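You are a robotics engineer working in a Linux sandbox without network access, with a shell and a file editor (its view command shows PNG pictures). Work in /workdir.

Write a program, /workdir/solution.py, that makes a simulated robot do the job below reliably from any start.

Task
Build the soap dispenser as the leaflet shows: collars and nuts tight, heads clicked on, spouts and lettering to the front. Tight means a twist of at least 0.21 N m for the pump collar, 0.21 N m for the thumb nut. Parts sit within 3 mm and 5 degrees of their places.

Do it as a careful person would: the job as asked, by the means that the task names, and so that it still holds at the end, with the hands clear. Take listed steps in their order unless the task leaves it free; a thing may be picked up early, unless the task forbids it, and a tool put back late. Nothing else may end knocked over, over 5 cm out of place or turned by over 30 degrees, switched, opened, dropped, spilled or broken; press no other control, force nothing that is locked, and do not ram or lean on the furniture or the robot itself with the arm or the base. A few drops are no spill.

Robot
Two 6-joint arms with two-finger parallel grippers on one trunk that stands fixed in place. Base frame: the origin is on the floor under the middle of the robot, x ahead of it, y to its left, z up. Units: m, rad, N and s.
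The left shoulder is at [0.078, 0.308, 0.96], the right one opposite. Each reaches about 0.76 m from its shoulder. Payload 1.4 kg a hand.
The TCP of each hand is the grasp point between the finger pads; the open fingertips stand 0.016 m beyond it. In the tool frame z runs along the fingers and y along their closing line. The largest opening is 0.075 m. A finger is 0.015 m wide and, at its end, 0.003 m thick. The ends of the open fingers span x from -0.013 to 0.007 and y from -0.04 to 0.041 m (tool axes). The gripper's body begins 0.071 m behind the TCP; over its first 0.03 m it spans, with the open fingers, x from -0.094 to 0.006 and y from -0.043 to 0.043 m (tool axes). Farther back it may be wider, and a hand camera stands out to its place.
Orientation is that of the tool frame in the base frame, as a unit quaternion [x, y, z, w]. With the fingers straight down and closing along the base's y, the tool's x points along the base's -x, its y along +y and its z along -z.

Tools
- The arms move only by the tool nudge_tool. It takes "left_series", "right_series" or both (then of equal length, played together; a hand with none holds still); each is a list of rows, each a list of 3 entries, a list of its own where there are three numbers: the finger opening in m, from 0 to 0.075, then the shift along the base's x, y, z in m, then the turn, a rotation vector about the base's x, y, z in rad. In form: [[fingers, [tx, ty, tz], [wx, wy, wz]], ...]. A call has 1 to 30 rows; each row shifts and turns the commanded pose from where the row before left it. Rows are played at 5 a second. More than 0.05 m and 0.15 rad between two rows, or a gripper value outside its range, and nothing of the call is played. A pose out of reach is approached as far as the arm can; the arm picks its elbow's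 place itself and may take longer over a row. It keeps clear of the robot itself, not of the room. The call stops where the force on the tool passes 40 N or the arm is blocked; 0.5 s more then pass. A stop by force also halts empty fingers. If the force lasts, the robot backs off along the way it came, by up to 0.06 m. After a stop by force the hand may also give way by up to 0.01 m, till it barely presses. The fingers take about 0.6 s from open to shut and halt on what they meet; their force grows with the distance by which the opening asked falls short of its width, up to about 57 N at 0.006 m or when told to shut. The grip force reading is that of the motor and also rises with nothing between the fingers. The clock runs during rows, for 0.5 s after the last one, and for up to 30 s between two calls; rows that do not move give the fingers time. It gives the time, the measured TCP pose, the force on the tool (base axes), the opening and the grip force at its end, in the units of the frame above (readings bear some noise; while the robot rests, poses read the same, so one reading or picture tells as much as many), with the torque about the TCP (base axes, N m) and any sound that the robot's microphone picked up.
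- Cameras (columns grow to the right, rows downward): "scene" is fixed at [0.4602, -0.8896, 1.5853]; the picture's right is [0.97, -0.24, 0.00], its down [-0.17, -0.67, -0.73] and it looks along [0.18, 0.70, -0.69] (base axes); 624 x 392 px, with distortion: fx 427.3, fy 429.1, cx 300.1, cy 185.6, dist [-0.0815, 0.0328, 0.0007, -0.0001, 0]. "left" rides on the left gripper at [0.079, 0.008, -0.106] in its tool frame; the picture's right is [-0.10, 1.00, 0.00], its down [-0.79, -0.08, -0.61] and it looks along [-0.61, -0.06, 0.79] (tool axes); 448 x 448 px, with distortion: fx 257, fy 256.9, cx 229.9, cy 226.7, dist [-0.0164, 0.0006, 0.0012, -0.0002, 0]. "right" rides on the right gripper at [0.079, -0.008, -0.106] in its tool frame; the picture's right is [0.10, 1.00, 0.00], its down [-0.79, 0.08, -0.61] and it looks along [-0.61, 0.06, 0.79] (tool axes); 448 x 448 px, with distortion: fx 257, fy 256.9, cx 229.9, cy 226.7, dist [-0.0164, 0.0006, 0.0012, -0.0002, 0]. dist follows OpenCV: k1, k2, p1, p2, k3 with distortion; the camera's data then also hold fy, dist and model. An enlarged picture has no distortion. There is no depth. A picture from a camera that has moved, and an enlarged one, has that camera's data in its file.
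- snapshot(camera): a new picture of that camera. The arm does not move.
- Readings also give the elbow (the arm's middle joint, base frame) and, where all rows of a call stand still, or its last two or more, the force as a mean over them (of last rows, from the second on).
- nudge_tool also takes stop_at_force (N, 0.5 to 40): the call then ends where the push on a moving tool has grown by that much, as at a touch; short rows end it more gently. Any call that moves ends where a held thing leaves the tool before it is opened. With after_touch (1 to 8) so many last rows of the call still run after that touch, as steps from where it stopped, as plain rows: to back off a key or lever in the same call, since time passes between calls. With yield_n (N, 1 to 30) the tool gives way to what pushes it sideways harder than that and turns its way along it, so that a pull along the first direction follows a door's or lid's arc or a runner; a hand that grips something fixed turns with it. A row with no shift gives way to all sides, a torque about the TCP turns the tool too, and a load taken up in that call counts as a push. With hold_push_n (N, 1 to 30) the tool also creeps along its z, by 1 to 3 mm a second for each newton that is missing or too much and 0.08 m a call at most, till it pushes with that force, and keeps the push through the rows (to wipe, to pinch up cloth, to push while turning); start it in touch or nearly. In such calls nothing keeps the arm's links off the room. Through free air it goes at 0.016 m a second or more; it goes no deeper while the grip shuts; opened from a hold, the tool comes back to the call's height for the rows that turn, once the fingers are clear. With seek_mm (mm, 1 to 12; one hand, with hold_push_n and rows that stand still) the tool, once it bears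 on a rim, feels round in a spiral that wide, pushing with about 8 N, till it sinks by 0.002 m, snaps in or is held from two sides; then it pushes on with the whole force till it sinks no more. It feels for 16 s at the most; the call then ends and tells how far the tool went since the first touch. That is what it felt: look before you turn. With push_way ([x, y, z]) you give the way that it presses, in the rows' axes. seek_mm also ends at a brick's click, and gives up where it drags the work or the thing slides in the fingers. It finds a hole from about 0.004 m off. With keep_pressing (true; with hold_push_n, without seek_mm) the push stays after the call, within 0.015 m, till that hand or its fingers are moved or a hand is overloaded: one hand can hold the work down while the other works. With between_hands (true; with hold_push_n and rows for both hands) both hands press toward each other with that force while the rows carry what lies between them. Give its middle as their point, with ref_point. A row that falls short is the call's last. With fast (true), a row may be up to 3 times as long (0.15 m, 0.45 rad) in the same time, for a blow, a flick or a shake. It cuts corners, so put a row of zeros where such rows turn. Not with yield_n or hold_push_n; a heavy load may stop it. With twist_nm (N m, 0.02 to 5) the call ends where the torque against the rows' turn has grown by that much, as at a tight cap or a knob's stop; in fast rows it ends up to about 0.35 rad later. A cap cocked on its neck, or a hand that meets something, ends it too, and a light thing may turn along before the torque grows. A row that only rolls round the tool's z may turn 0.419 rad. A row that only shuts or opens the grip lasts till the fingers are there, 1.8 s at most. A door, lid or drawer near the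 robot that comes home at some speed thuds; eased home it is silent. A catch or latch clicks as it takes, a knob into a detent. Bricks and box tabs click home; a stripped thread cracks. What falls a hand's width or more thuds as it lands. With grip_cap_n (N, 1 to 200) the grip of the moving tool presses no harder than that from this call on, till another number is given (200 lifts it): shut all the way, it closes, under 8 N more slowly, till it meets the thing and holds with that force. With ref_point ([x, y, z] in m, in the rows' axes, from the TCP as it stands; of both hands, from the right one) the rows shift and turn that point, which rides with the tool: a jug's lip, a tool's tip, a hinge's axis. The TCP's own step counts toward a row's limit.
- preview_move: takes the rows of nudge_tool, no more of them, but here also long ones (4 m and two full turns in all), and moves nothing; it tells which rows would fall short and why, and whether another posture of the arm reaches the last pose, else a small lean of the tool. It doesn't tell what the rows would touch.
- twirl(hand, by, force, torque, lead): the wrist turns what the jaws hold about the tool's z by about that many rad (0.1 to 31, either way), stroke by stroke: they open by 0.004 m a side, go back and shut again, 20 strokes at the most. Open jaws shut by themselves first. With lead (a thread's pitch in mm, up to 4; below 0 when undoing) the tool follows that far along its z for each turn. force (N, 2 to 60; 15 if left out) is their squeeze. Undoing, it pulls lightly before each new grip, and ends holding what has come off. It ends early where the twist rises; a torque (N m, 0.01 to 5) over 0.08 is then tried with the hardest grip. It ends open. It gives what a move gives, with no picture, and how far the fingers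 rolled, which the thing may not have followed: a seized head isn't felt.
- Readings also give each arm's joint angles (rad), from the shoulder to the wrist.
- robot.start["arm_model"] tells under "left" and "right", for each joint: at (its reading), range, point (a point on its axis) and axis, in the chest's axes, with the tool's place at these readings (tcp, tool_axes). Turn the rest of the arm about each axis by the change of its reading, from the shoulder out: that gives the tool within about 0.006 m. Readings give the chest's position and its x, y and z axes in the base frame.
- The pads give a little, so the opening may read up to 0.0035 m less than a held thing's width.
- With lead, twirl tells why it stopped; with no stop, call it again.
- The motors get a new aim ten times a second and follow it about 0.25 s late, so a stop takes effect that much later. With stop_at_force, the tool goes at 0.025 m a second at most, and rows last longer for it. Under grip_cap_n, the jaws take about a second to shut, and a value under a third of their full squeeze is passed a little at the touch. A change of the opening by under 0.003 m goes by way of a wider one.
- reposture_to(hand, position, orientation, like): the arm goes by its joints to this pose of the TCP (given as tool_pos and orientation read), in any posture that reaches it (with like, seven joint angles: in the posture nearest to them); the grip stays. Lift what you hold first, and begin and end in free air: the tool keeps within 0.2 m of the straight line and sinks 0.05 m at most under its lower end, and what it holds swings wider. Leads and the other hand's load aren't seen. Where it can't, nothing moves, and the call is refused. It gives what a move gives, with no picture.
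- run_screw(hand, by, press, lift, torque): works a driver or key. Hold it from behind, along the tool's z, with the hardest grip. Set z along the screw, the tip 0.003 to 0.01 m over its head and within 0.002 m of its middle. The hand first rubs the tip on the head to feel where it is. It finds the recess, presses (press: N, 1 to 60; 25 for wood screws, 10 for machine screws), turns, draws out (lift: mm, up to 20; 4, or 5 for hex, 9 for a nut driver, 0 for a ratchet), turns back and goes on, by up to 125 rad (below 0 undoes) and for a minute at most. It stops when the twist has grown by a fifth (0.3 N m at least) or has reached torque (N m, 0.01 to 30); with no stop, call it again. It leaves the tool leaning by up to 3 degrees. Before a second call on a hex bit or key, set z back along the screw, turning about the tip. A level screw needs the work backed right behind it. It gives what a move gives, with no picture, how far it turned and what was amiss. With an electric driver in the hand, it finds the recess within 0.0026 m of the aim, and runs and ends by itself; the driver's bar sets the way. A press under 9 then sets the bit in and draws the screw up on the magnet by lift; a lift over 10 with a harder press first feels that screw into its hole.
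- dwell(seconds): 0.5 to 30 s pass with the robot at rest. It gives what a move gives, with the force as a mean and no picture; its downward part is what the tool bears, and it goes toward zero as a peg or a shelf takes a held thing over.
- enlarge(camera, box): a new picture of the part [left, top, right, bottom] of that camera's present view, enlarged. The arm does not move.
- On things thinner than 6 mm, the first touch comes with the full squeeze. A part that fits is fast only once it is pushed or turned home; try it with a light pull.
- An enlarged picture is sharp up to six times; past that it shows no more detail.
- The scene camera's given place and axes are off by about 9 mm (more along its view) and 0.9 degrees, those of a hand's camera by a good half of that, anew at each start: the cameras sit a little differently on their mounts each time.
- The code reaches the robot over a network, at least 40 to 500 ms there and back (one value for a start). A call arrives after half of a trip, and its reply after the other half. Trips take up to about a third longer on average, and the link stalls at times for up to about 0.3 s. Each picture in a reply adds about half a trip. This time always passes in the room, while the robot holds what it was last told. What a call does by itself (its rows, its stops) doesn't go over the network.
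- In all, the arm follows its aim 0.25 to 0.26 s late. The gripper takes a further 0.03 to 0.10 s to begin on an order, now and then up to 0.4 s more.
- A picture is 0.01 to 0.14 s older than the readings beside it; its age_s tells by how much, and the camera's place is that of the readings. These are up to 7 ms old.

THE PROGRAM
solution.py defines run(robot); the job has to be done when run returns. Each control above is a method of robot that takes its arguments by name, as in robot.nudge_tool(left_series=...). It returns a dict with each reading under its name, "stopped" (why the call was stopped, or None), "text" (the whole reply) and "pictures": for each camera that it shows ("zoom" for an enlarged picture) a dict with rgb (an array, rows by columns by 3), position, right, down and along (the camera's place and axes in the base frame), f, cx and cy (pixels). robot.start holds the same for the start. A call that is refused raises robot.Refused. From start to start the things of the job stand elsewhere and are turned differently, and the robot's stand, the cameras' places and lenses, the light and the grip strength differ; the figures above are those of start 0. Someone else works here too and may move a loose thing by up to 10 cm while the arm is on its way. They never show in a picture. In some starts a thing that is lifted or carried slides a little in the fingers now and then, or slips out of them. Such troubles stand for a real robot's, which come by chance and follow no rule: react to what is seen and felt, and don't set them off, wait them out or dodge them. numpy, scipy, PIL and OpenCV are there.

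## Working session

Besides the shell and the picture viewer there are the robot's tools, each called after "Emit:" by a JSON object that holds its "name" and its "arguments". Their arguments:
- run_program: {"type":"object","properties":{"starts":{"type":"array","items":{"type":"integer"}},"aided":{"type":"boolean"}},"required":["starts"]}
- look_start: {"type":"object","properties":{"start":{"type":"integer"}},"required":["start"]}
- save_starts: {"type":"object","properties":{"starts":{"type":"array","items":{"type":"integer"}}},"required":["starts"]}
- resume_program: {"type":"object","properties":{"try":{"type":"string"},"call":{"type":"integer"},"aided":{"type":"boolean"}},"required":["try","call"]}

Start 0 reads:
time: 0.0
left_tool_pos: [0.2867, 0.4231, 0.9973]
left_orientation: [-0.007, 1.0, 0.003, -0.01]
left_force: [0.7, 0.3, -0.3]
left_ft_torque: [-0.02, 0.0, 0.0]
left_gripper_width: 0.0747
left_gripper_force: 0.0
left_joint angles: [-0.421, 0.113, 0.0, 1.642, 1.403, 1.585, -0.407]
left_elbow: [0.1059, 0.3192, 1.2199]
right_tool_pos: [0.2299, -0.5, 0.9766]
right_orientation: [0.009, 1.0, -0.004, -0.007]
right_force: [-0.1, -0.6, 0.4]
right_ft_torque: [0.0, -0.02, 0.0]
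right_gripper_width: 0.0752
right_gripper_force: 0.0
right_joint angles: [-0.745, 0.086, 0.0, 1.752, 1.311, 1.585, -0.728]
right_elbow: [0.0908, -0.3272, 1.2259]
chest position: [-0.0, 0.0, 0.9601]
chest axes: [[1.0, -0.0002, 0.0], [0.0002, 1.0, 0.0], [0.0, 0.0, 1.0]]
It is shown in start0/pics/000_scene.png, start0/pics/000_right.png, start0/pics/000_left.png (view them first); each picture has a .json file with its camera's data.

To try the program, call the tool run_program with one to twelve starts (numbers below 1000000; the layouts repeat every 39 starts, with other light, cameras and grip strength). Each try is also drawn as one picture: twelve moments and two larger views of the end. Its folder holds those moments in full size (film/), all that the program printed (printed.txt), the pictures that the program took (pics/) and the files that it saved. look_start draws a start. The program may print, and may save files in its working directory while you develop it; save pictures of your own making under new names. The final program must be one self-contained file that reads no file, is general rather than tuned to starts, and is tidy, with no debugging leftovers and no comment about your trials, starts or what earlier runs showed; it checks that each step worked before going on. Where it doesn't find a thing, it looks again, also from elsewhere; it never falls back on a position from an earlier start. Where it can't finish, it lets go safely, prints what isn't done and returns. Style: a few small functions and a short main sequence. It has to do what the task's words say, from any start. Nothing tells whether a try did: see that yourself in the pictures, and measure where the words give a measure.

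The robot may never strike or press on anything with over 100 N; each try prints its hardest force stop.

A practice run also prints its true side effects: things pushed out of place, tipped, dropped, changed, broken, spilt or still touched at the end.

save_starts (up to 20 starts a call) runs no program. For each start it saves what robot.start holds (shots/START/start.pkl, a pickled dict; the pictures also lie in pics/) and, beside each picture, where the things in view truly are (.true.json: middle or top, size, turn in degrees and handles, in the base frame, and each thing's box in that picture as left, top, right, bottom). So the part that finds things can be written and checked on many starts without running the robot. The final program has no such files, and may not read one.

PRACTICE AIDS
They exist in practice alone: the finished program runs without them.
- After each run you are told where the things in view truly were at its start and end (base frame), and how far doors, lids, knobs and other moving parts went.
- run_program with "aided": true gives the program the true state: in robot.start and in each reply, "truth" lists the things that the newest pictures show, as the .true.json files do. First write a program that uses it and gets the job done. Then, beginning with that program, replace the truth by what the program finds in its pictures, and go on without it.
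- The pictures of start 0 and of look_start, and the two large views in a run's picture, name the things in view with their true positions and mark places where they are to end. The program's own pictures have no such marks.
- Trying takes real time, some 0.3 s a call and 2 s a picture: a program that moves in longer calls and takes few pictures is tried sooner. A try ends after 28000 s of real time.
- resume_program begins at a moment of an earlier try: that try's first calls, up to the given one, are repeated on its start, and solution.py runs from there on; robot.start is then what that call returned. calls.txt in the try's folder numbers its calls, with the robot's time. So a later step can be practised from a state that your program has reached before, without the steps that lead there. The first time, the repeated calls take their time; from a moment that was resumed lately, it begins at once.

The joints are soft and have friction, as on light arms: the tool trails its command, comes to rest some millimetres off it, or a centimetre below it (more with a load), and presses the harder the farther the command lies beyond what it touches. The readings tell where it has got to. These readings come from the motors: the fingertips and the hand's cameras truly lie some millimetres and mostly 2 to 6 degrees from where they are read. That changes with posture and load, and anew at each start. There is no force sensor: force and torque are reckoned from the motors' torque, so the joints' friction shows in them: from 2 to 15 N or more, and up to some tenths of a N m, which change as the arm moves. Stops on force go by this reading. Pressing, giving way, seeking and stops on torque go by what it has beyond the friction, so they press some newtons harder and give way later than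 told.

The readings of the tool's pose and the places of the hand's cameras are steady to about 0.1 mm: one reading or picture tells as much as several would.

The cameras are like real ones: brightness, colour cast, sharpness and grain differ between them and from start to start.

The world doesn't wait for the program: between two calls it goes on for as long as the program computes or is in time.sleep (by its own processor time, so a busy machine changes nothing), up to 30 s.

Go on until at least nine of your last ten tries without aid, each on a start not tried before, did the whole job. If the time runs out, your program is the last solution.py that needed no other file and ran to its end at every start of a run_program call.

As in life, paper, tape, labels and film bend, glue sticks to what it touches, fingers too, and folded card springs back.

```bash
cd /workdir; ls -laR . | head -60; cat start0/pics/*.json; nproc; free -g
```

```text
.:
total 16
drwxr-xr-x  4 agent agent 4096 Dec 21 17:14 .
drwxr-xr-x 22 root  root  4096 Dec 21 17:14 ..
drwxr-xr-x  2 agent agent 4096 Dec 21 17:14 pics
drwxr-xr-x  3 agent agent 4096 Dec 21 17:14 start0

./pics:
total 8
drwxr-xr-x 2 agent agent 4096 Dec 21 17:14 .
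drwxr-xr-x 4 agent agent 4096 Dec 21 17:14 ..

./start0:
total 12
drwxr-xr-x 3 agent agent 4096 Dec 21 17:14 .
drwxr-xr-x 4 agent agent 4096 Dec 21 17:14 ..
drwxr-xr-x 2 agent agent 4096 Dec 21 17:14 pics

./start0/pics:
total 808
drwxr-xr-x 2 agent agent   4096 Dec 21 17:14 .
drwxr-xr-x 3 agent agent   4096 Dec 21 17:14 ..
-rw-r--r-- 1 agent agent    277 Jan  1  1970 000_left.json
-rw-r--r-- 1 agent agent 221262 Jan  1  1970 000_left.png
-rw-r--r-- 1 agent agent    277 Jan  1  1970 000_right.json
-rw-r--r-- 1 agent agent 230738 Jan  1  1970 000_right.png
-rw-r--r-- 1 agent agent    277 Jan  1  1970 000_scene.json
-rw-r--r-- 1 agent agent 347937 Jan  1  1970 000_scene.png
{"position": [0.2099, 0.4297, 1.1053], "right": [0.0835, 0.9965, 0.0062], "down": [0.8001, -0.0707, 0.5956], "along": [0.594, -0.0447, -0.8032], "f": 257.0, "cx": 229.9, "cy": 226.7, "fy": 256.9, "dist": [-0.0164, 0.0006, 0.0012, -0.0002, 0], "model": "radial", "age_s": 0.016}{"position": [0.1515, -0.5056, 1.0846], "right": [-0.0806, 0.9967, -0.003], "down": [0.797, 0.0662, 0.6003], "along": [0.5986, 0.0459, -0.7997], "f": 257.0, "cx": 229.9, "cy": 226.7, "fy": 256.9, "dist": [-0.0164, 0.0006, 0.0012, -0.0002, 0], "model": "radial", "age_s": 0.036}{"position": [0.4602, -0.8896, 1.5853], "right": [0.9699, -0.2436, 0.0], "down": [-0.1673, -0.6663, -0.7267], "along": [0.177, 0.7048, -0.6869], "f": 427.3, "cx": 300.1, "cy": 185.6, "fy": 429.1, "dist": [-0.0815, 0.0328, 0.0007, -0.0001, 0], "model": "radial", "age_s": 0.116}2
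               total        used        free      shared  buff/cache   available
Mem:               3           0           3           0           0           3
Swap:              0           0           0
```

View /workdir/start0/pics/000_scene.png

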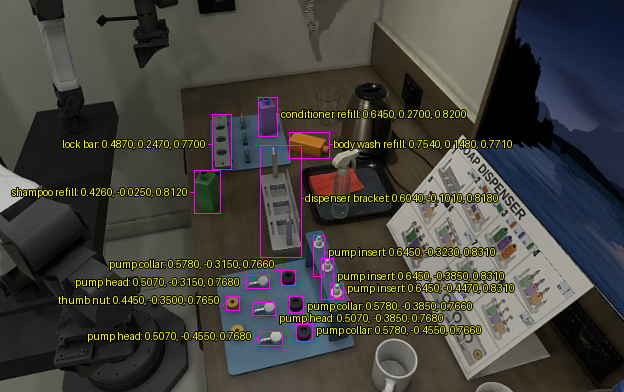

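View /workdir/start0/pics/000_right.png

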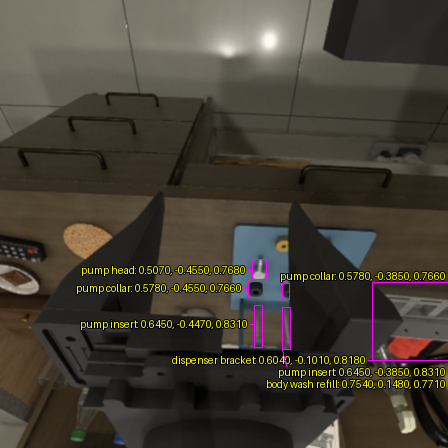

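View /workdir/start0/pics/000_left.png

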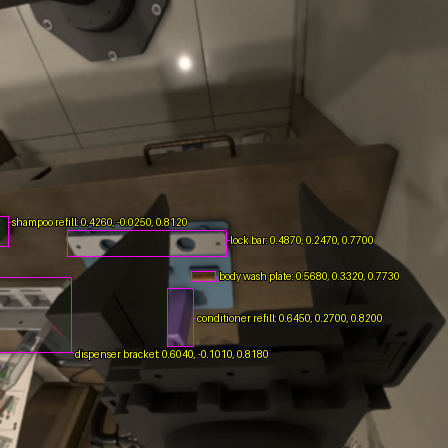

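Emit:
{"name": "save_starts", "arguments": {"starts": [0,1,2,3,4,5,6,7,8,9,10,11,12,13,14,15,16,17,18,19]}}

```text
shots/0: start.pkl, pics/000_scene.true.json, pics/000_right.true.json, pics/000_left.true.json
shots/1: start.pkl, pics/000_scene.true.json, pics/000_right.true.json, pics/000_left.true.json
shots/2: start.pkl, pics/000_scene.true.json, pics/000_right.true.json, pics/000_left.true.json
shots/3: start.pkl, pics/000_scene.true.json, pics/000_right.true.json, pics/000_left.true.json
shots/4: start.pkl, pics/000_scene.true.json, pics/000_right.true.json, pics/000_left.true.json
shots/5: start.pkl, pics/000_scene.true.json, pics/000_right.true.json, pics/000_left.true.json
shots/6: start.pkl, pics/000_scene.true.json, pics/000_right.true.json, pics/000_left.true.json
shots/7: start.pkl, pics/000_scene.true.json, pics/000_right.true.json, pics/000_left.true.json
shots/8: start.pkl, pics/000_scene.true.json, pics/000_right.true.json, pics/000_left.true.json
shots/9: start.pkl, pics/000_scene.true.json, pics/000_right.true.json, pics/000_left.true.json
shots/10: start.pkl, pics/000_scene.true.json, pics/000_right.true.json, pics/000_left.true.json
shots/11: start.pkl, pics/000_scene.true.json, pics/000_right.true.json, pics/000_left.true.json
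shots/12: start.pkl, pics/000_scene.true.json, pics/000_right.true.json, pics/000_left.true.json
shots/13: start.pkl, pics/000_scene.true.json, pics/000_right.true.json, pics/000_left.true.json
shots/14: start.pkl, pics/000_scene.true.json, pics/000_right.true.json, pics/000_left.true.json
shots/15: start.pkl, pics/000_scene.true.json, pics/000_right.true.json, pics/000_left.true.json
shots/16: start.pkl, pics/000_scene.true.json, pics/000_right.true.json, pics/000_left.true.json
shots/17: start.pkl, pics/000_scene.true.json, pics/000_right.true.json, pics/000_left.true.json
shots/18: start.pkl, pics/000_scene.true.json, pics/000_right.true.json, pics/000_left.true.json
shots/19: start.pkl, pics/000_scene.true.json, pics/000_right.true.json, pics/000_left.true.json
```

```bash
cd /workdir; cat > solution.py <<'E'
import numpy as np, cv2
def run(robot):
    print({k:v for k,v in robot.start.items() if k not in('pictures',)})
    boxes=[[380,130,590,380],[440,130,544,200],[420,170,524,240],[400,200,504,270],[490,200,594,270],[430,240,534,310],[480,250,584,320],[450,290,554,360],[190,80,340,180],[230,130,330,270],[200,230,370,380]]
    for b in boxes:
        r=robot.enlarge(camera='scene',box=b)
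        print(r['text'])
        print({k:(v.shape if k=='rgb' else v) for k,v in r['pictures']['zoom'].items()})
E
```

```text
(no output)
```

Emit:
{"name": "run_program", "arguments": {"starts": [0], "aided": true}}

```text
start 0: the program ran to its end; ended at 5 s after 11 calls; force stops 0; side effects: none; picture: runs/002_start0/film.png
truly, at the start (base frame, m): dispenser bracket middle [0.604, -0.101, 0.818], turned -94.0 degrees; shampoo refill middle [0.426, -0.025, 0.812], turned 60.0 degrees; pump insert middle [0.645, -0.323, 0.831], turned -90.0 degrees; conditioner refill middle [0.645, 0.27, 0.82], turned -176.0 degrees; pump insert middle [0.645, -0.385, 0.831], turned -90.0 degrees; body wash plate middle [0.568, 0.332, 0.773], turned -94.0 degrees; body wash refill middle [0.754, 0.148, 0.771], turned -128.0 degrees; pump insert middle [0.645, -0.447, 0.831], turned -90.0 degrees; lock bar middle [0.487, 0.247, 0.77], turned -94.0 degrees; pump collar middle [0.578, -0.315, 0.766], turned -90.0 degrees; pump head middle [0.507, -0.315, 0.768], turned -90.0 degrees; pump collar middle [0.578, -0.385, 0.766], turned -90.0 degrees; pump head middle [0.507, -0.385, 0.768], turned -90.0 degrees; pump collar middle [0.578, -0.455, 0.766], turned -90.0 degrees; pump head middle [0.507, -0.455, 0.768], turned -90.0 degrees; thumb nut middle [0.445, -0.35, 0.765], turned -90.0 degrees
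truly, at the end (base frame, m): dispenser bracket middle [0.604, -0.101, 0.818], turned -94.0 degrees; shampoo refill middle [0.426, -0.025, 0.812], turned 60.0 degrees; pump insert middle [0.645, -0.323, 0.831], turned -90.0 degrees; conditioner refill middle [0.645, 0.27, 0.82], turned -176.0 degrees; pump insert middle [0.645, -0.385, 0.831], turned -90.0 degrees; body wash plate middle [0.568, 0.332, 0.773], turned -94.0 degrees; body wash refill middle [0.754, 0.148, 0.771], turned -128.0 degrees; pump insert middle [0.645, -0.447, 0.831], turned -90.0 degrees; lock bar middle [0.487, 0.247, 0.77], turned -94.0 degrees; pump collar middle [0.578, -0.315, 0.766], turned -90.0 degrees; pump head middle [0.507, -0.315, 0.768], turned -90.0 degrees; pump collar middle [0.578, -0.385, 0.766], turned -90.0 degrees; pump head middle [0.507, -0.385, 0.768], turned -90.0 degrees; pump collar middle [0.578, -0.455, 0.766], turned -90.0 degrees; pump head middle [0.507, -0.455, 0.768], turned -90.0 degrees; thumb nut middle [0.445, -0.35, 0.765], turned -90.0 degrees
6.7, 'age_s': 0.106, 'rgb': (388, 624, 3)}
5.45 times; it has an f, cx and cy of its own
{'position': array([ 0.4602, -0.8896,  1.5853]), 'right': array([ 0.9699, -0.2436,  0.    ]), 'down': array([-0.1673, -0.6663, -0.7267]), 'along': array([ 0.177 ,  0.7048, -0.6869]), 'f': 2330.0, 'cx': -528.9, 'cy': -78.7, 'age_s': 0.101, 'rgb': (388, 624, 3)}
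5.37 times; it has an f, cx and cy of its own
{'position': array([ 0.4602, -0.8896,  1.5853]), 'right': array([ 0.9699, -0.2436,  0.    ]), 'down': array([-0.1673, -0.6663, -0.7267]), 'along': array([ 0.177 ,  0.7048, -0.6869]), 'f': 2292.7, 'cx': -1022.5, 'cy': -77.9, 'age_s': 0.095, 'rgb': (388, 624, 3)}
5.35 times; it has an f, cx and cy of its own
{'position': array([ 0.4602, -0.8896,  1.5853]), 'right': array([ 0.9699, -0.2436,  0.    ]), 'down': array([-0.1673, -0.6663, -0.7267]), 'along': array([ 0.177 ,  0.7048, -0.6869]), 'f': 2284.3, 'cx': -681.0, 'cy': -292.0, 'age_s': 0.09, 'rgb': (388, 624, 3)}
5.28 times; it has an f, cx and cy of its own
{'position': array([ 0.4602, -0.8896,  1.5853]), 'right': array([ 0.9699, -0.2436,  0.    ]), 'down': array([-0.1673, -0.6663, -0.7267]), 'along': array([ 0.177 ,  0.7048, -0.6869]), 'f': 2256.7, 'cx': -948.2, 'cy': -343.9, 'age_s': 0.115, 'rgb': (388, 624, 3)}
5.22 times; it has an f, cx and cy of its own
{'position': array([ 0.4602, -0.8896,  1.5853]), 'right': array([ 0.9699, -0.2436,  0.    ]), 'down': array([-0.1673, -0.6663, -0.7267]), 'along': array([ 0.177 ,  0.7048, -0.6869]), 'f': 2232.4, 'cx': -772.2, 'cy': -550.6, 'age_s': 0.109, 'rgb': (388, 624, 3)}
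3.86 times; it has an f, cx and cy of its own
{'position': array([ 0.4602, -0.8896,  1.5853]), 'right': array([ 0.9699, -0.2436,  0.    ]), 'down': array([-0.1673, -0.6663, -0.7267]), 'along': array([ 0.177 ,  0.7048, -0.6869]), 'f': 1648.7, 'cx': 449.1, 'cy': 410.0, 'age_s': 0.067, 'rgb': (388, 624, 3)}
2.77 times; it has an f, cx and cy of its own
{'position': array([ 0.4602, -0.8896,  1.5853]), 'right': array([ 0.9699, -0.2436,  0.    ]), 'down': array([-0.1673, -0.6663, -0.7267]), 'along': array([ 0.177 ,  0.7048, -0.6869]), 'f': 1185.0, 'cx': 368.0, 'cy': 154.1, 'age_s': 0.072, 'rgb': (388, 624, 3)}
2.54 times; it has an f, cx and cy of its own
{'position': array([ 0.4602, -0.8896,  1.5853]), 'right': array([ 0.9699, -0.2436,  0.    ]), 'down': array([-0.1673, -0.6663, -0.7267]), 'along': array([ 0.177 ,  0.7048, -0.6869]), 'f': 1085.1, 'cx': 351.1, 'cy': -112.6, 'age_s': 0.077, 'rgb': (388, 624, 3)}
```

```bash
cd /workdir; ls -R runs/002_start0; head -c 9000 runs/002_start0/printed.txt; cat runs/002_start0/calls.txt; cat shots/0/pics/000_scene.true.json
```

```text
runs/002_start0:
calls.txt
film
film.png
pics
printed.txt
solution.py

runs/002_start0/film:
00_0s.png
01_0s.png
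02_0s.png
03_0s.png
04_0s.png
05_0s.png
06_5s.png
07_5s.png
08_5s.png
09_5s.png
10_5s.png
11_5s.png

runs/002_start0/pics:
000_left.json
000_left.png
000_right.json
000_right.png
000_scene.json
000_scene.png
001_zoom.json
001_zoom.png
002_zoom.json
002_zoom.png
003_zoom.json
003_zoom.png
004_zoom.json
004_zoom.png
005_zoom.json
005_zoom.png
006_zoom.json
006_zoom.png
007_zoom.json
007_zoom.png
008_zoom.json
008_zoom.png
009_zoom.json
009_zoom.png
010_zoom.json
010_zoom.png
011_zoom.json
011_zoom.png
{'stopped': None, 'text': 'time: 0.0\nleft_tool_pos: [0.2867, 0.4231, 0.9973]\nleft_orientation: [-0.007, 1.0, 0.003, -0.01]\nleft_force: [0.7, 0.3, -0.3]\nleft_ft_torque: [-0.02, 0.0, 0.0]\nleft_gripper_width: 0.0747\nleft_gripper_force: 0.0\nleft_joint angles: [-0.421, 0.113, 0.0, 1.642, 1.403, 1.585, -0.407]\nleft_elbow: [0.1059, 0.3192, 1.2199]\nright_tool_pos: [0.2299, -0.5, 0.9766]\nright_orientation: [0.009, 1.0, -0.004, -0.007]\nright_force: [-0.1, -0.6, 0.4]\nright_ft_torque: [0.0, -0.02, 0.0]\nright_gripper_width: 0.0752\nright_gripper_force: 0.0\nright_joint angles: [-0.745, 0.086, 0.0, 1.752, 1.311, 1.585, -0.728]\nright_elbow: [0.0908, -0.3272, 1.2259]\nchest position: [-0.0, 0.0, 0.9601]\nchest axes: [[1.0, -0.0002, 0.0], [0.0002, 1.0, 0.0], [0.0, 0.0, 1.0]]', 'time': 0.0, 'left_tool_pos': [0.2867, 0.4231, 0.9973], 'left_orientation': [-0.007, 1.0, 0.003, -0.01], 'left_force': [0.7, 0.3, -0.3], 'left_ft_torque': [-0.02, 0.0, 0.0], 'left_gripper_width': 0.0747, 'left_gripper_force': 0.0, 'left_joint angles': [-0.421, 0.113, 0.0, 1.642, 1.403, 1.585, -0.407], 'left_elbow': [0.1059, 0.3192, 1.2199], 'right_tool_pos': [0.2299, -0.5, 0.9766], 'right_orientation': [0.009, 1.0, -0.004, -0.007], 'right_force': [-0.1, -0.6, 0.4], 'right_ft_torque': [0.0, -0.02, 0.0], 'right_gripper_width':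 0.0752, 'right_gripper_force': 0.0, 'right_joint angles': [-0.745, 0.086, 0.0, 1.752, 1.311, 1.585, -0.728], 'right_elbow': [0.0908, -0.3272, 1.2259], 'chest position': [-0.0, 0.0, 0.9601], 'chest axes': [[1.0, -0.0002, 0.0], [0.0002, 1.0, 0.0], [0.0, 0.0, 1.0]], 'truth': [{'name': 'dispenser bracket', 'centre': [0.604, -0.101, 0.818], 'size': [0.276, 0.074, 0.136], 'yaw': -94.0, 'tilt': 0, 'foot_top_z': [0.75, 0.886]}, {'name': 'shampoo refill', 'centre': [0.426, -0.025, 0.812], 'size': [0.048, 0.042, 0.124], 'yaw': 60.0, 'tilt': 0, 'foot_top_z': [0.75, 0.874]}, {'name': 'pump insert', 'centre': [0.645, -0.323, 0.831], 'size': [0.023, 0.023, 0.139], 'yaw': -90.0, 'tilt': 0, 'foot_top_z': [0.762, 0.901]}, {'name': 'conditioner refill', 'centre': [0.645, 0.27, 0.82], 'size': [0.048, 0.042, 0.124], 'yaw': -176.0, 'tilt': 0, 'foot_top_z': [0.758, 0.882]}, {'name': 'pump insert', 'centre': [0.645, -0.385, 0.831], 'size': [0.023, 0.023, 0.139], 'yaw': -90.0, 'tilt': 0, 'foot_top_z': [0.762, 0.901]}, {'name': 'body wash plate', 'centre': [0.568, 0.332, 0.773], 'size': [0.044, 0.004, 0.03], 'yaw': -94.0, 'tilt': 0, 'foot_top_z': [0.758, 0.788]}, {'name': 'body wash refill', 'centre': [0.754, 0.148, 0.771], 'size': [0.048, 0.042, 0.124], 'yaw': -128.0, 'tilt': 90, 'foot_top_z': [0.75, 0.792]}, {'name': 'pump insert', 'centre': [0.645, -0.447, 0.831], 'size': [0.023, 0.023, 0.139], 'yaw': -90.0, 'tilt': 0, 'foot_top_z': [0.762, 0.901]}, {'name': 'lock bar', 'centre': [0.487, 0.247, 0.77], 'size': [0.276, 0.046, 0.008], 'yaw': -94.0, 'tilt': 0, 'foot_top_z': [0.766, 0.774]}, {'name': 'pump collar', 'centre': [0.578, -0.315, 0.766], 'size': [0.031, 0.031, 0.017], 'yaw': -90.0, 'tilt': 0, 'foot_top_z': [0.758, 0.775]}, {'name': 'pump head', 'centre': [0.507, -0.315, 0.768], 'size':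 [0.024, 0.05, 0.02], 'yaw': -90.0, 'tilt': 0, 'foot_top_z': [0.758, 0.778]}, {'name': 'pump collar', 'centre': [0.578, -0.385, 0.766], 'size': [0.031, 0.031, 0.017], 'yaw': -90.0, 'tilt': 0, 'foot_top_z': [0.758, 0.775]}, {'name': 'pump head', 'centre': [0.507, -0.385, 0.768], 'size': [0.024, 0.05, 0.02], 'yaw': -90.0, 'tilt': 0, 'foot_top_z': [0.758, 0.778]}, {'name': 'pump collar', 'centre': [0.578, -0.455, 0.766], 'size': [0.031, 0.031, 0.017], 'yaw': -90.0, 'tilt': 0, 'foot_top_z': [0.758, 0.775]}, {'name': 'pump head', 'centre': [0.507, -0.455, 0.768], 'size': [0.024, 0.05, 0.02], 'yaw': -90.0, 'tilt': 0, 'foot_top_z': [0.758, 0.778]}, {'name': 'thumb nut', 'centre': [0.445, -0.35, 0.765], 'size': [0.028, 0.027, 0.014], 'yaw': -90.0, 'tilt': 0, 'foot_top_z': [0.758, 0.772]}], 'arm_model': {'left': {'at': [-0.42132, 0.11292, 0.0, 1.64183, 1.40272, 1.58441, -0.40666], 'range': [[-2.58309, 3.01942], [-1.53589, 2.05949], [0.0, 0.0], [0.03491, 3.05433], [-1.53589, 1.53589], [0.03491, 3.10669], [-2.05949, 2.05949]], 'point': [[0.06, 0.3, -0.0409], [0.0783, 0.3082, 0.0], [0.0783, 0.3082, 0.0], [0.1054, 0.3203, 0.2623], [0.3352, 0.4233, 0.2765], [0.3702, 0.439, 0.2019], [0.3334, 0.4231, 0.1672]], 'axis': [[0.0, 0.0, -1.0], [-0.409, 0.9126, 0.0], [0.0, 0.0, 0.0], [-0.409, 0.9126, 0.0], [-0.409, 0.9126, 0.0], [0.9124, 0.4089, -0.0158], [0.02, -0.006, 0.9998]], 'slides': [False, False, False, False, False, False, False], 'tcp': [0.2868, 0.4232, 0.0371], 'tool_axes': [[-0.9997, -0.0146, 0.0199], [-0.0145, 0.9999, 0.0063], [-0.02, 0.006, -0.9998]]}, 'right': {'at': [-0.74543, 0.08587, 0.0, 1.75231, 1.31004, 1.58511, -0.7285], 'range': [[-2.58309, 3.01942], [-1.53589, 2.05949], [0.0, 0.0], [0.03491, 3.05433], [-1.53589, 1.53589], [0.03491, 3.10669], [-2.05949, 2.05949]], 'point':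 [[0.06, -0.3, -0.0409], [0.0747, -0.3135, 0.0], [0.0747, -0.3135, 0.0], [0.0913, -0.3289, 0.263], [0.2766, -0.4999, 0.2562], [0.3053, -0.5264, 0.1819], [0.2758, -0.4998, 0.1469]], 'axis': [[0.0, 0.0, 1.0], [0.6782, 0.7348, 0.0], [0.0, 0.0, 0.0], [0.6782, 0.7348, 0.0], [0.6782, 0.7348, 0.0], [-0.7348, 0.6782, 0.0065], [-0.0145, -0.0061, -0.9999]], 'slides': [False, False, False, False, False, False, False], 'tcp': [0.2299, -0.4999, 0.0165], 'tool_axes': [[-0.9998, 0.0169, 0.0144], [0.0168, 0.9998, -0.0063], [-0.0145, -0.0061, -0.9999]]}}}
1.50 times; it has an f, cx and cy of its own
{'position': array([ 0.4602, -0.8896,  1.5853]), 'right': array([ 0.9699, -0.2436,  0.    ]), 'down': array([-0.1673, -0.6663, -0.7267]), 'along': array([ 0.177 ,  0.7048, -0.6869]), 'f': 640.5, 'cx': 101.4, 'cy': 86.0, 'age_s': 0.117, 'rgb': (388, 624, 3)}
5.43 times; it has an f, cx and cy of its own
{'position': array([ 0.4602, -0.8896,  1.5853]), 'right': array([ 0.9699, -0.2436,  0.    ]), 'down': array([-0.1673, -0.6663, -0.7267]), 'along': array([ 0.177 ,  0.7048, -0.6869]), 'f': 2321.3, 'cx': -751.1, 'cy': 309.1, 'age_s': 0.102, 'rgb': (388, 624, 3)}
5.45 times; it has an f, cx and cy of its own
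{'position': array([ 0.4602, -0.8896,  1.5853]), 'right': array([ 0.9699, -0.2436,  0.    ]), 'down': array([-0.1673, -0.6663, -0.7267]), 'along': array([ 0.177 ,  0.7048, -0.6869]), 'f': 2330.0, 'cx': -641.2, 'cy': 86.7, 'age_s': 0.106, 'rgb': (388, 624, 3)}
5.45 times; it has an f, cx and cy of its own
{'position': array([ 0.4602, -0.8896,  1.5853]), 'right': array([ 0.9699, -0.2436,  0.    ]), 'down': array([-0.1673, -0.6663, -0.7267]), 'along': array([ 0.177 ,  0.7048, -0.6869]), 'f': 2330.0, 'cx': -528.9, 'cy': -78.7, 'age_s': 0.101, 'rgb': (388, 624, 3)}
5.37 times; it has an f, cx and cy of its own
{'position': array([ 0.4602, -0.8896,  1.5853]), 'right': array([ 0.9699, -0.2436,  0.    ]), 'down': array([-0.1673, -0.6663, -0.7267]), 'along': array([ 0.177 ,  0.7048, -0.6869]), 'f': 2292.7, 'cx': -1022.5, 'cy': -77.9, 'age_s': 0.095, 'rgb': (388, 624, 3)}
5.35 times; it has an f, cx and cy of its own
{'position': array([ 0.4602, -0.8896,  1.5853]), 'right': array([ 0.9699, -0.2436,  0.    ]), 'down': array([-0.1673, -0.6663, -0.7267]), 'along': array([ 0.177 ,  0.7048, -0.6869]), 'f': 2284.3, 'cx': -681.0, 'cy': -292.0, 'age_s': 0.09, 'rgb': (388, 624, 3)}
5.28 times; it has an f, cx and cy of its own
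{'position': array([ 0.4602, -0.8896,  1.5853]), 'right': array([ 0.9699, -0.2436,  0.    ]), 'down': array([-0.1673, -0.6663, -0.7267]), 'along': array([ 0.177 ,  0.7048, -0.6869]), 'f': 2256.7, 'cx': -948.2, 'cy': -343.9, 'age_s': 0.115, 'rgb': (388, 624, 3)}
5.22 times; it has an f, cx and cy of its own
{'position': array([ 0.4602, -0.8896,  1.5853]), 'right': array([ 0.9699, -0.2436,  0.    ]), 'down': array([-0.1673, -0.6663, -0.7267]), 'along': array([ 0.177 ,  0.7048, -0.6869]), 'f': 2232.4, 'cx': -772.2, 'cy': -550.6, 'age_s': 0.109, 'rgb': (388, 624, 3)}
3.86 times; it has an f, cx and cy of its own
{'position': array([ 0.4602, -0.8896,  1.5853]), 'right': array([ 0.9699, -0.2436,  0.    ]), 'down': array([-0.1673, -0.6663, -0.7267]), 'along': array([ 0.177 ,  0.7048, -0.6869]), 'f': 1648.7, 'cx': 449.1, 'cy': 410.0, 'age_s': 0.067, 'rgb': (388, 624, 3)}
2.77 times; it has an f, cx and cy of its own
{'position': array([ 0.4602, -0.8896,  1.5853]), 'right': array([ 0.9699, -0.2436,  0.    ]), 'down': array([-0.1673, -0.6663, -0.7267]), 'along': array([ 0.177 ,  0.7048, -0.6869]), 'f': 1185.0, 'cx': 368.0, 'cy': 154.1, 'age_s': 0.072, 'rgb': (388, 624, 3)}
2.54 times; it has an f, cx and cy of its own
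{'position': array([ 0.4602, -0.8896,  1.5853]), 'right': array([ 0.9699, -0.2436,  0.    ]), 'down': array([-0.1673, -0.6663, -0.7267]), 'along': array([ 0.177 ,  0.7048, -0.6869]), 'f': 1085.1, 'cx': 351.1, 'cy': -112.6, 'age_s': 0.077, 'rgb': (388, 624, 3)}
1 0.2 s enlarge
2 0.7 s enlarge
3 1.1 s enlarge
4 1.6 s enlarge
5 2.0 s enlarge
6 2.5 s enlarge
7 3.0 s enlarge
8 3.5 s enlarge
9 3.9 s enlarge
10 4.4 s enlarge
11 4.9 s enlarge
{"time_s": 0.0, "things": [{"name": "dispenser bracket", "centre": [0.604, -0.101, 0.818], "size": [0.276, 0.074, 0.136], "yaw": -94.0, "tilt": 0, "foot_top_z": [0.75, 0.886], "box": [260, 145, 301, 257]}, {"name": "shampoo refill", "centre": [0.426, -0.025, 0.812], "size": [0.048, 0.042, 0.124], "yaw": 60.0, "tilt": 0, "foot_top_z": [0.75, 0.874], "box": [194, 170, 220, 213]}, {"name": "pump insert", "centre": [0.645, -0.323, 0.831], "size": [0.023, 0.023, 0.139], "yaw": -90.0, "tilt": 0, "foot_top_z": [0.762, 0.901], "box": [313, 235, 324, 276]}, {"name": "conditioner refill", "centre": [0.645, 0.27, 0.82], "size": [0.048, 0.042, 0.124], "yaw": -176.0, "tilt": 0, "foot_top_z": [0.758, 0.882], "box": [258, 97, 277, 136]}, {"name": "pump insert", "centre": [0.645, -0.385, 0.831], "size": [0.023, 0.023, 0.139], "yaw": -90.0, "tilt": 0, "foot_top_z": [0.762, 0.901], "box": [321, 258, 333, 299]}, {"name": "body wash plate", "centre": [0.568, 0.332, 0.773], "size": [0.044, 0.004, 0.03], "yaw": -94.0, "tilt": 0, "foot_top_z": [0.758, 0.788]}, {"name": "body wash refill", "centre": [0.754, 0.148, 0.771], "size": [0.048, 0.042, 0.124], "yaw": -128.0, "tilt": 90, "foot_top_z": [0.75, 0.792], "box": [289, 132, 329, 158]}, {"name": "pump insert", "centre": [0.645, -0.447, 0.831], "size": [0.023, 0.023, 0.139], "yaw": -90.0, "tilt": 0, "foot_top_z": [0.762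, 0.901], "box": [330, 283, 343, 298]}, {"name": "lock bar", "centre": [0.487, 0.247, 0.77], "size": [0.276, 0.046, 0.008], "yaw": -94.0, "tilt": 0, "foot_top_z": [0.766, 0.774], "box": [212, 114, 231, 169]}, {"name": "pump collar", "centre": [0.578, -0.315, 0.766], "size": [0.031, 0.031, 0.017], "yaw": -90.0, "tilt": 0, "foot_top_z": [0.758, 0.775], "box": [281, 270, 295, 285]}, {"name": "pump head", "centre": [0.507, -0.315, 0.768], "size": [0.024, 0.05, 0.02], "yaw": -90.0, "tilt": 0, "foot_top_z": [0.758, 0.778], "box": [246, 275, 269, 288]}, {"name": "pump collar", "centre": [0.578, -0.385, 0.766], "size": [0.031, 0.031, 0.017], "yaw": -90.0, "tilt": 0, "foot_top_z": [0.758, 0.775], "box": [289, 296, 303, 312]}, {"name": "pump head", "centre": [0.507, -0.385, 0.768], "size": [0.024, 0.05, 0.02], "yaw": -90.0, "tilt": 0, "foot_top_z": [0.758, 0.778], "box": [252, 302, 275, 315]}, {"name": "pump collar", "centre": [0.578, -0.455, 0.766], "size": [0.031, 0.031, 0.017], "yaw": -90.0, "tilt": 0, "foot_top_z": [0.758, 0.775], "box": [296, 324, 312, 341]}, {"name": "pump head", "centre": [0.507, -0.455, 0.768], "size": [0.024, 0.05, 0.02], "yaw": -90.0, "tilt": 0, "foot_top_z": [0.758, 0.778], "box": [258, 331, 282, 345]}, {"name": "thumb nut", "centre": [0.445, -0.35, 0.765], "size": [0.028, 0.027, 0.014], "yaw": -90.0, "tilt": 0, "foot_top_z": [0.758, 0.772], "box": [226, 296, 239, 310]}]}
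```

View /workdir/runs/002_start0/pics/001_zoom.png

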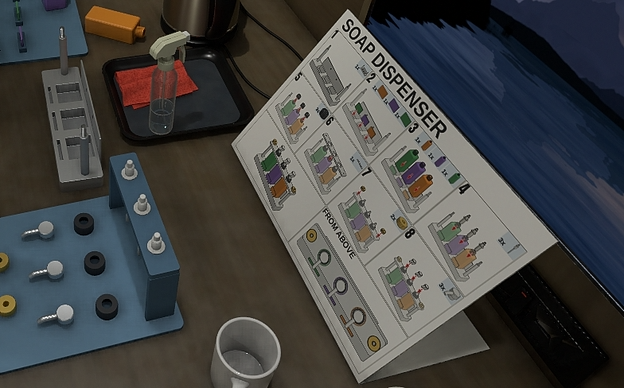

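View /workdir/runs/002_start0/pics/003_zoom.png

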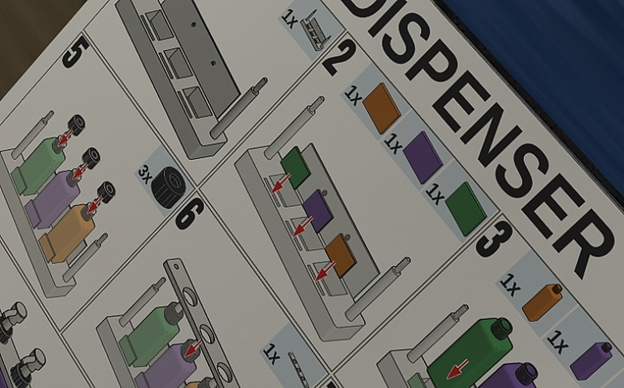

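View /workdir/runs/002_start0/film.png

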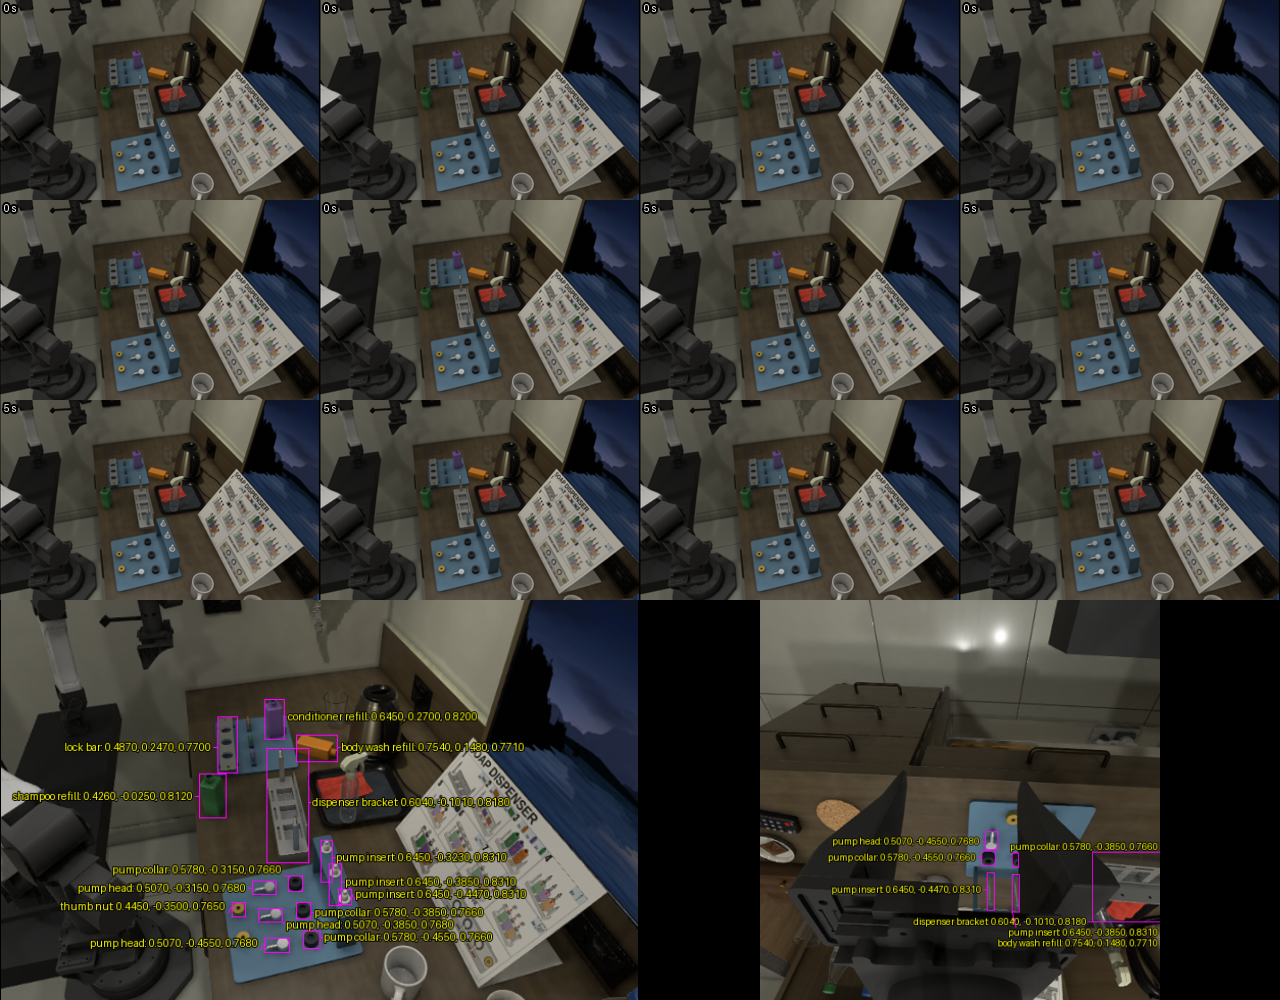

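```bash
cd /workdir; mkdir -p dev; cat > dev/leaf.py <<'E'
import cv2, json, numpy as np
d='runs/002_start0/pics/'
def K(i):
    j=json.load(open(d+'%03d_zoom.json'%i)); return np.array([[j['f'],0,j['cx']],[0,j['f'],j['cy']],[0,0,1]])
src=np.float32([[348,9],[559,241],[360,383],[232,145]])
W,H=1800,1300
dst=np.float32([[0,0],[W,0],[W,H],[0,H]])
H1=cv2.getPerspectiveTransform(src,dst)
out=cv2.warpPerspective(cv2.imread(d+'001_zoom.png'),H1,(W,H),flags=cv2.INTER_CUBIC)
for i in range(2,9):
    im=cv2.imread(d+'%03d_zoom.png'%i)
    Hh=H1@K(1)@np.linalg.inv(K(i))
    w=cv2.warpPerspective(im,Hh,(W,H),flags=cv2.INTER_CUBIC)
    m=cv2.warpPerspective(np.ones(im.shape[:2],np.uint8),Hh,(W,H),flags=cv2.INTER_NEAREST)
    m=cv2.erode(m,np.ones((9,9)))
    out[m>0]=w[m>0]
out=np.clip(out*1.6,0,255).astype(np.uint8)
cv2.imwrite('dev/leaf.png',out)
ims=[cv2.imread('shots/%d/pics/000_scene.png'%i) for i in range(20)]
for k in range(0,20,6):
    s=ims[k:k+6]
    while len(s)<6: s.append(s[0]*0)
    cv2.imwrite('dev/m%d.png'%k,np.vstack([np.hstack(s[0:2]),np.hstack(s[2:4]),np.hstack(s[4:6])]))
E
python3 dev/leaf.py; python3 -c "import sys;print(sys.version)"; pip list 2>/dev/null
```

```text
3.13.15 (main, Aug  5 2026, 12:25:43) [GCC 15.3.0]
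```

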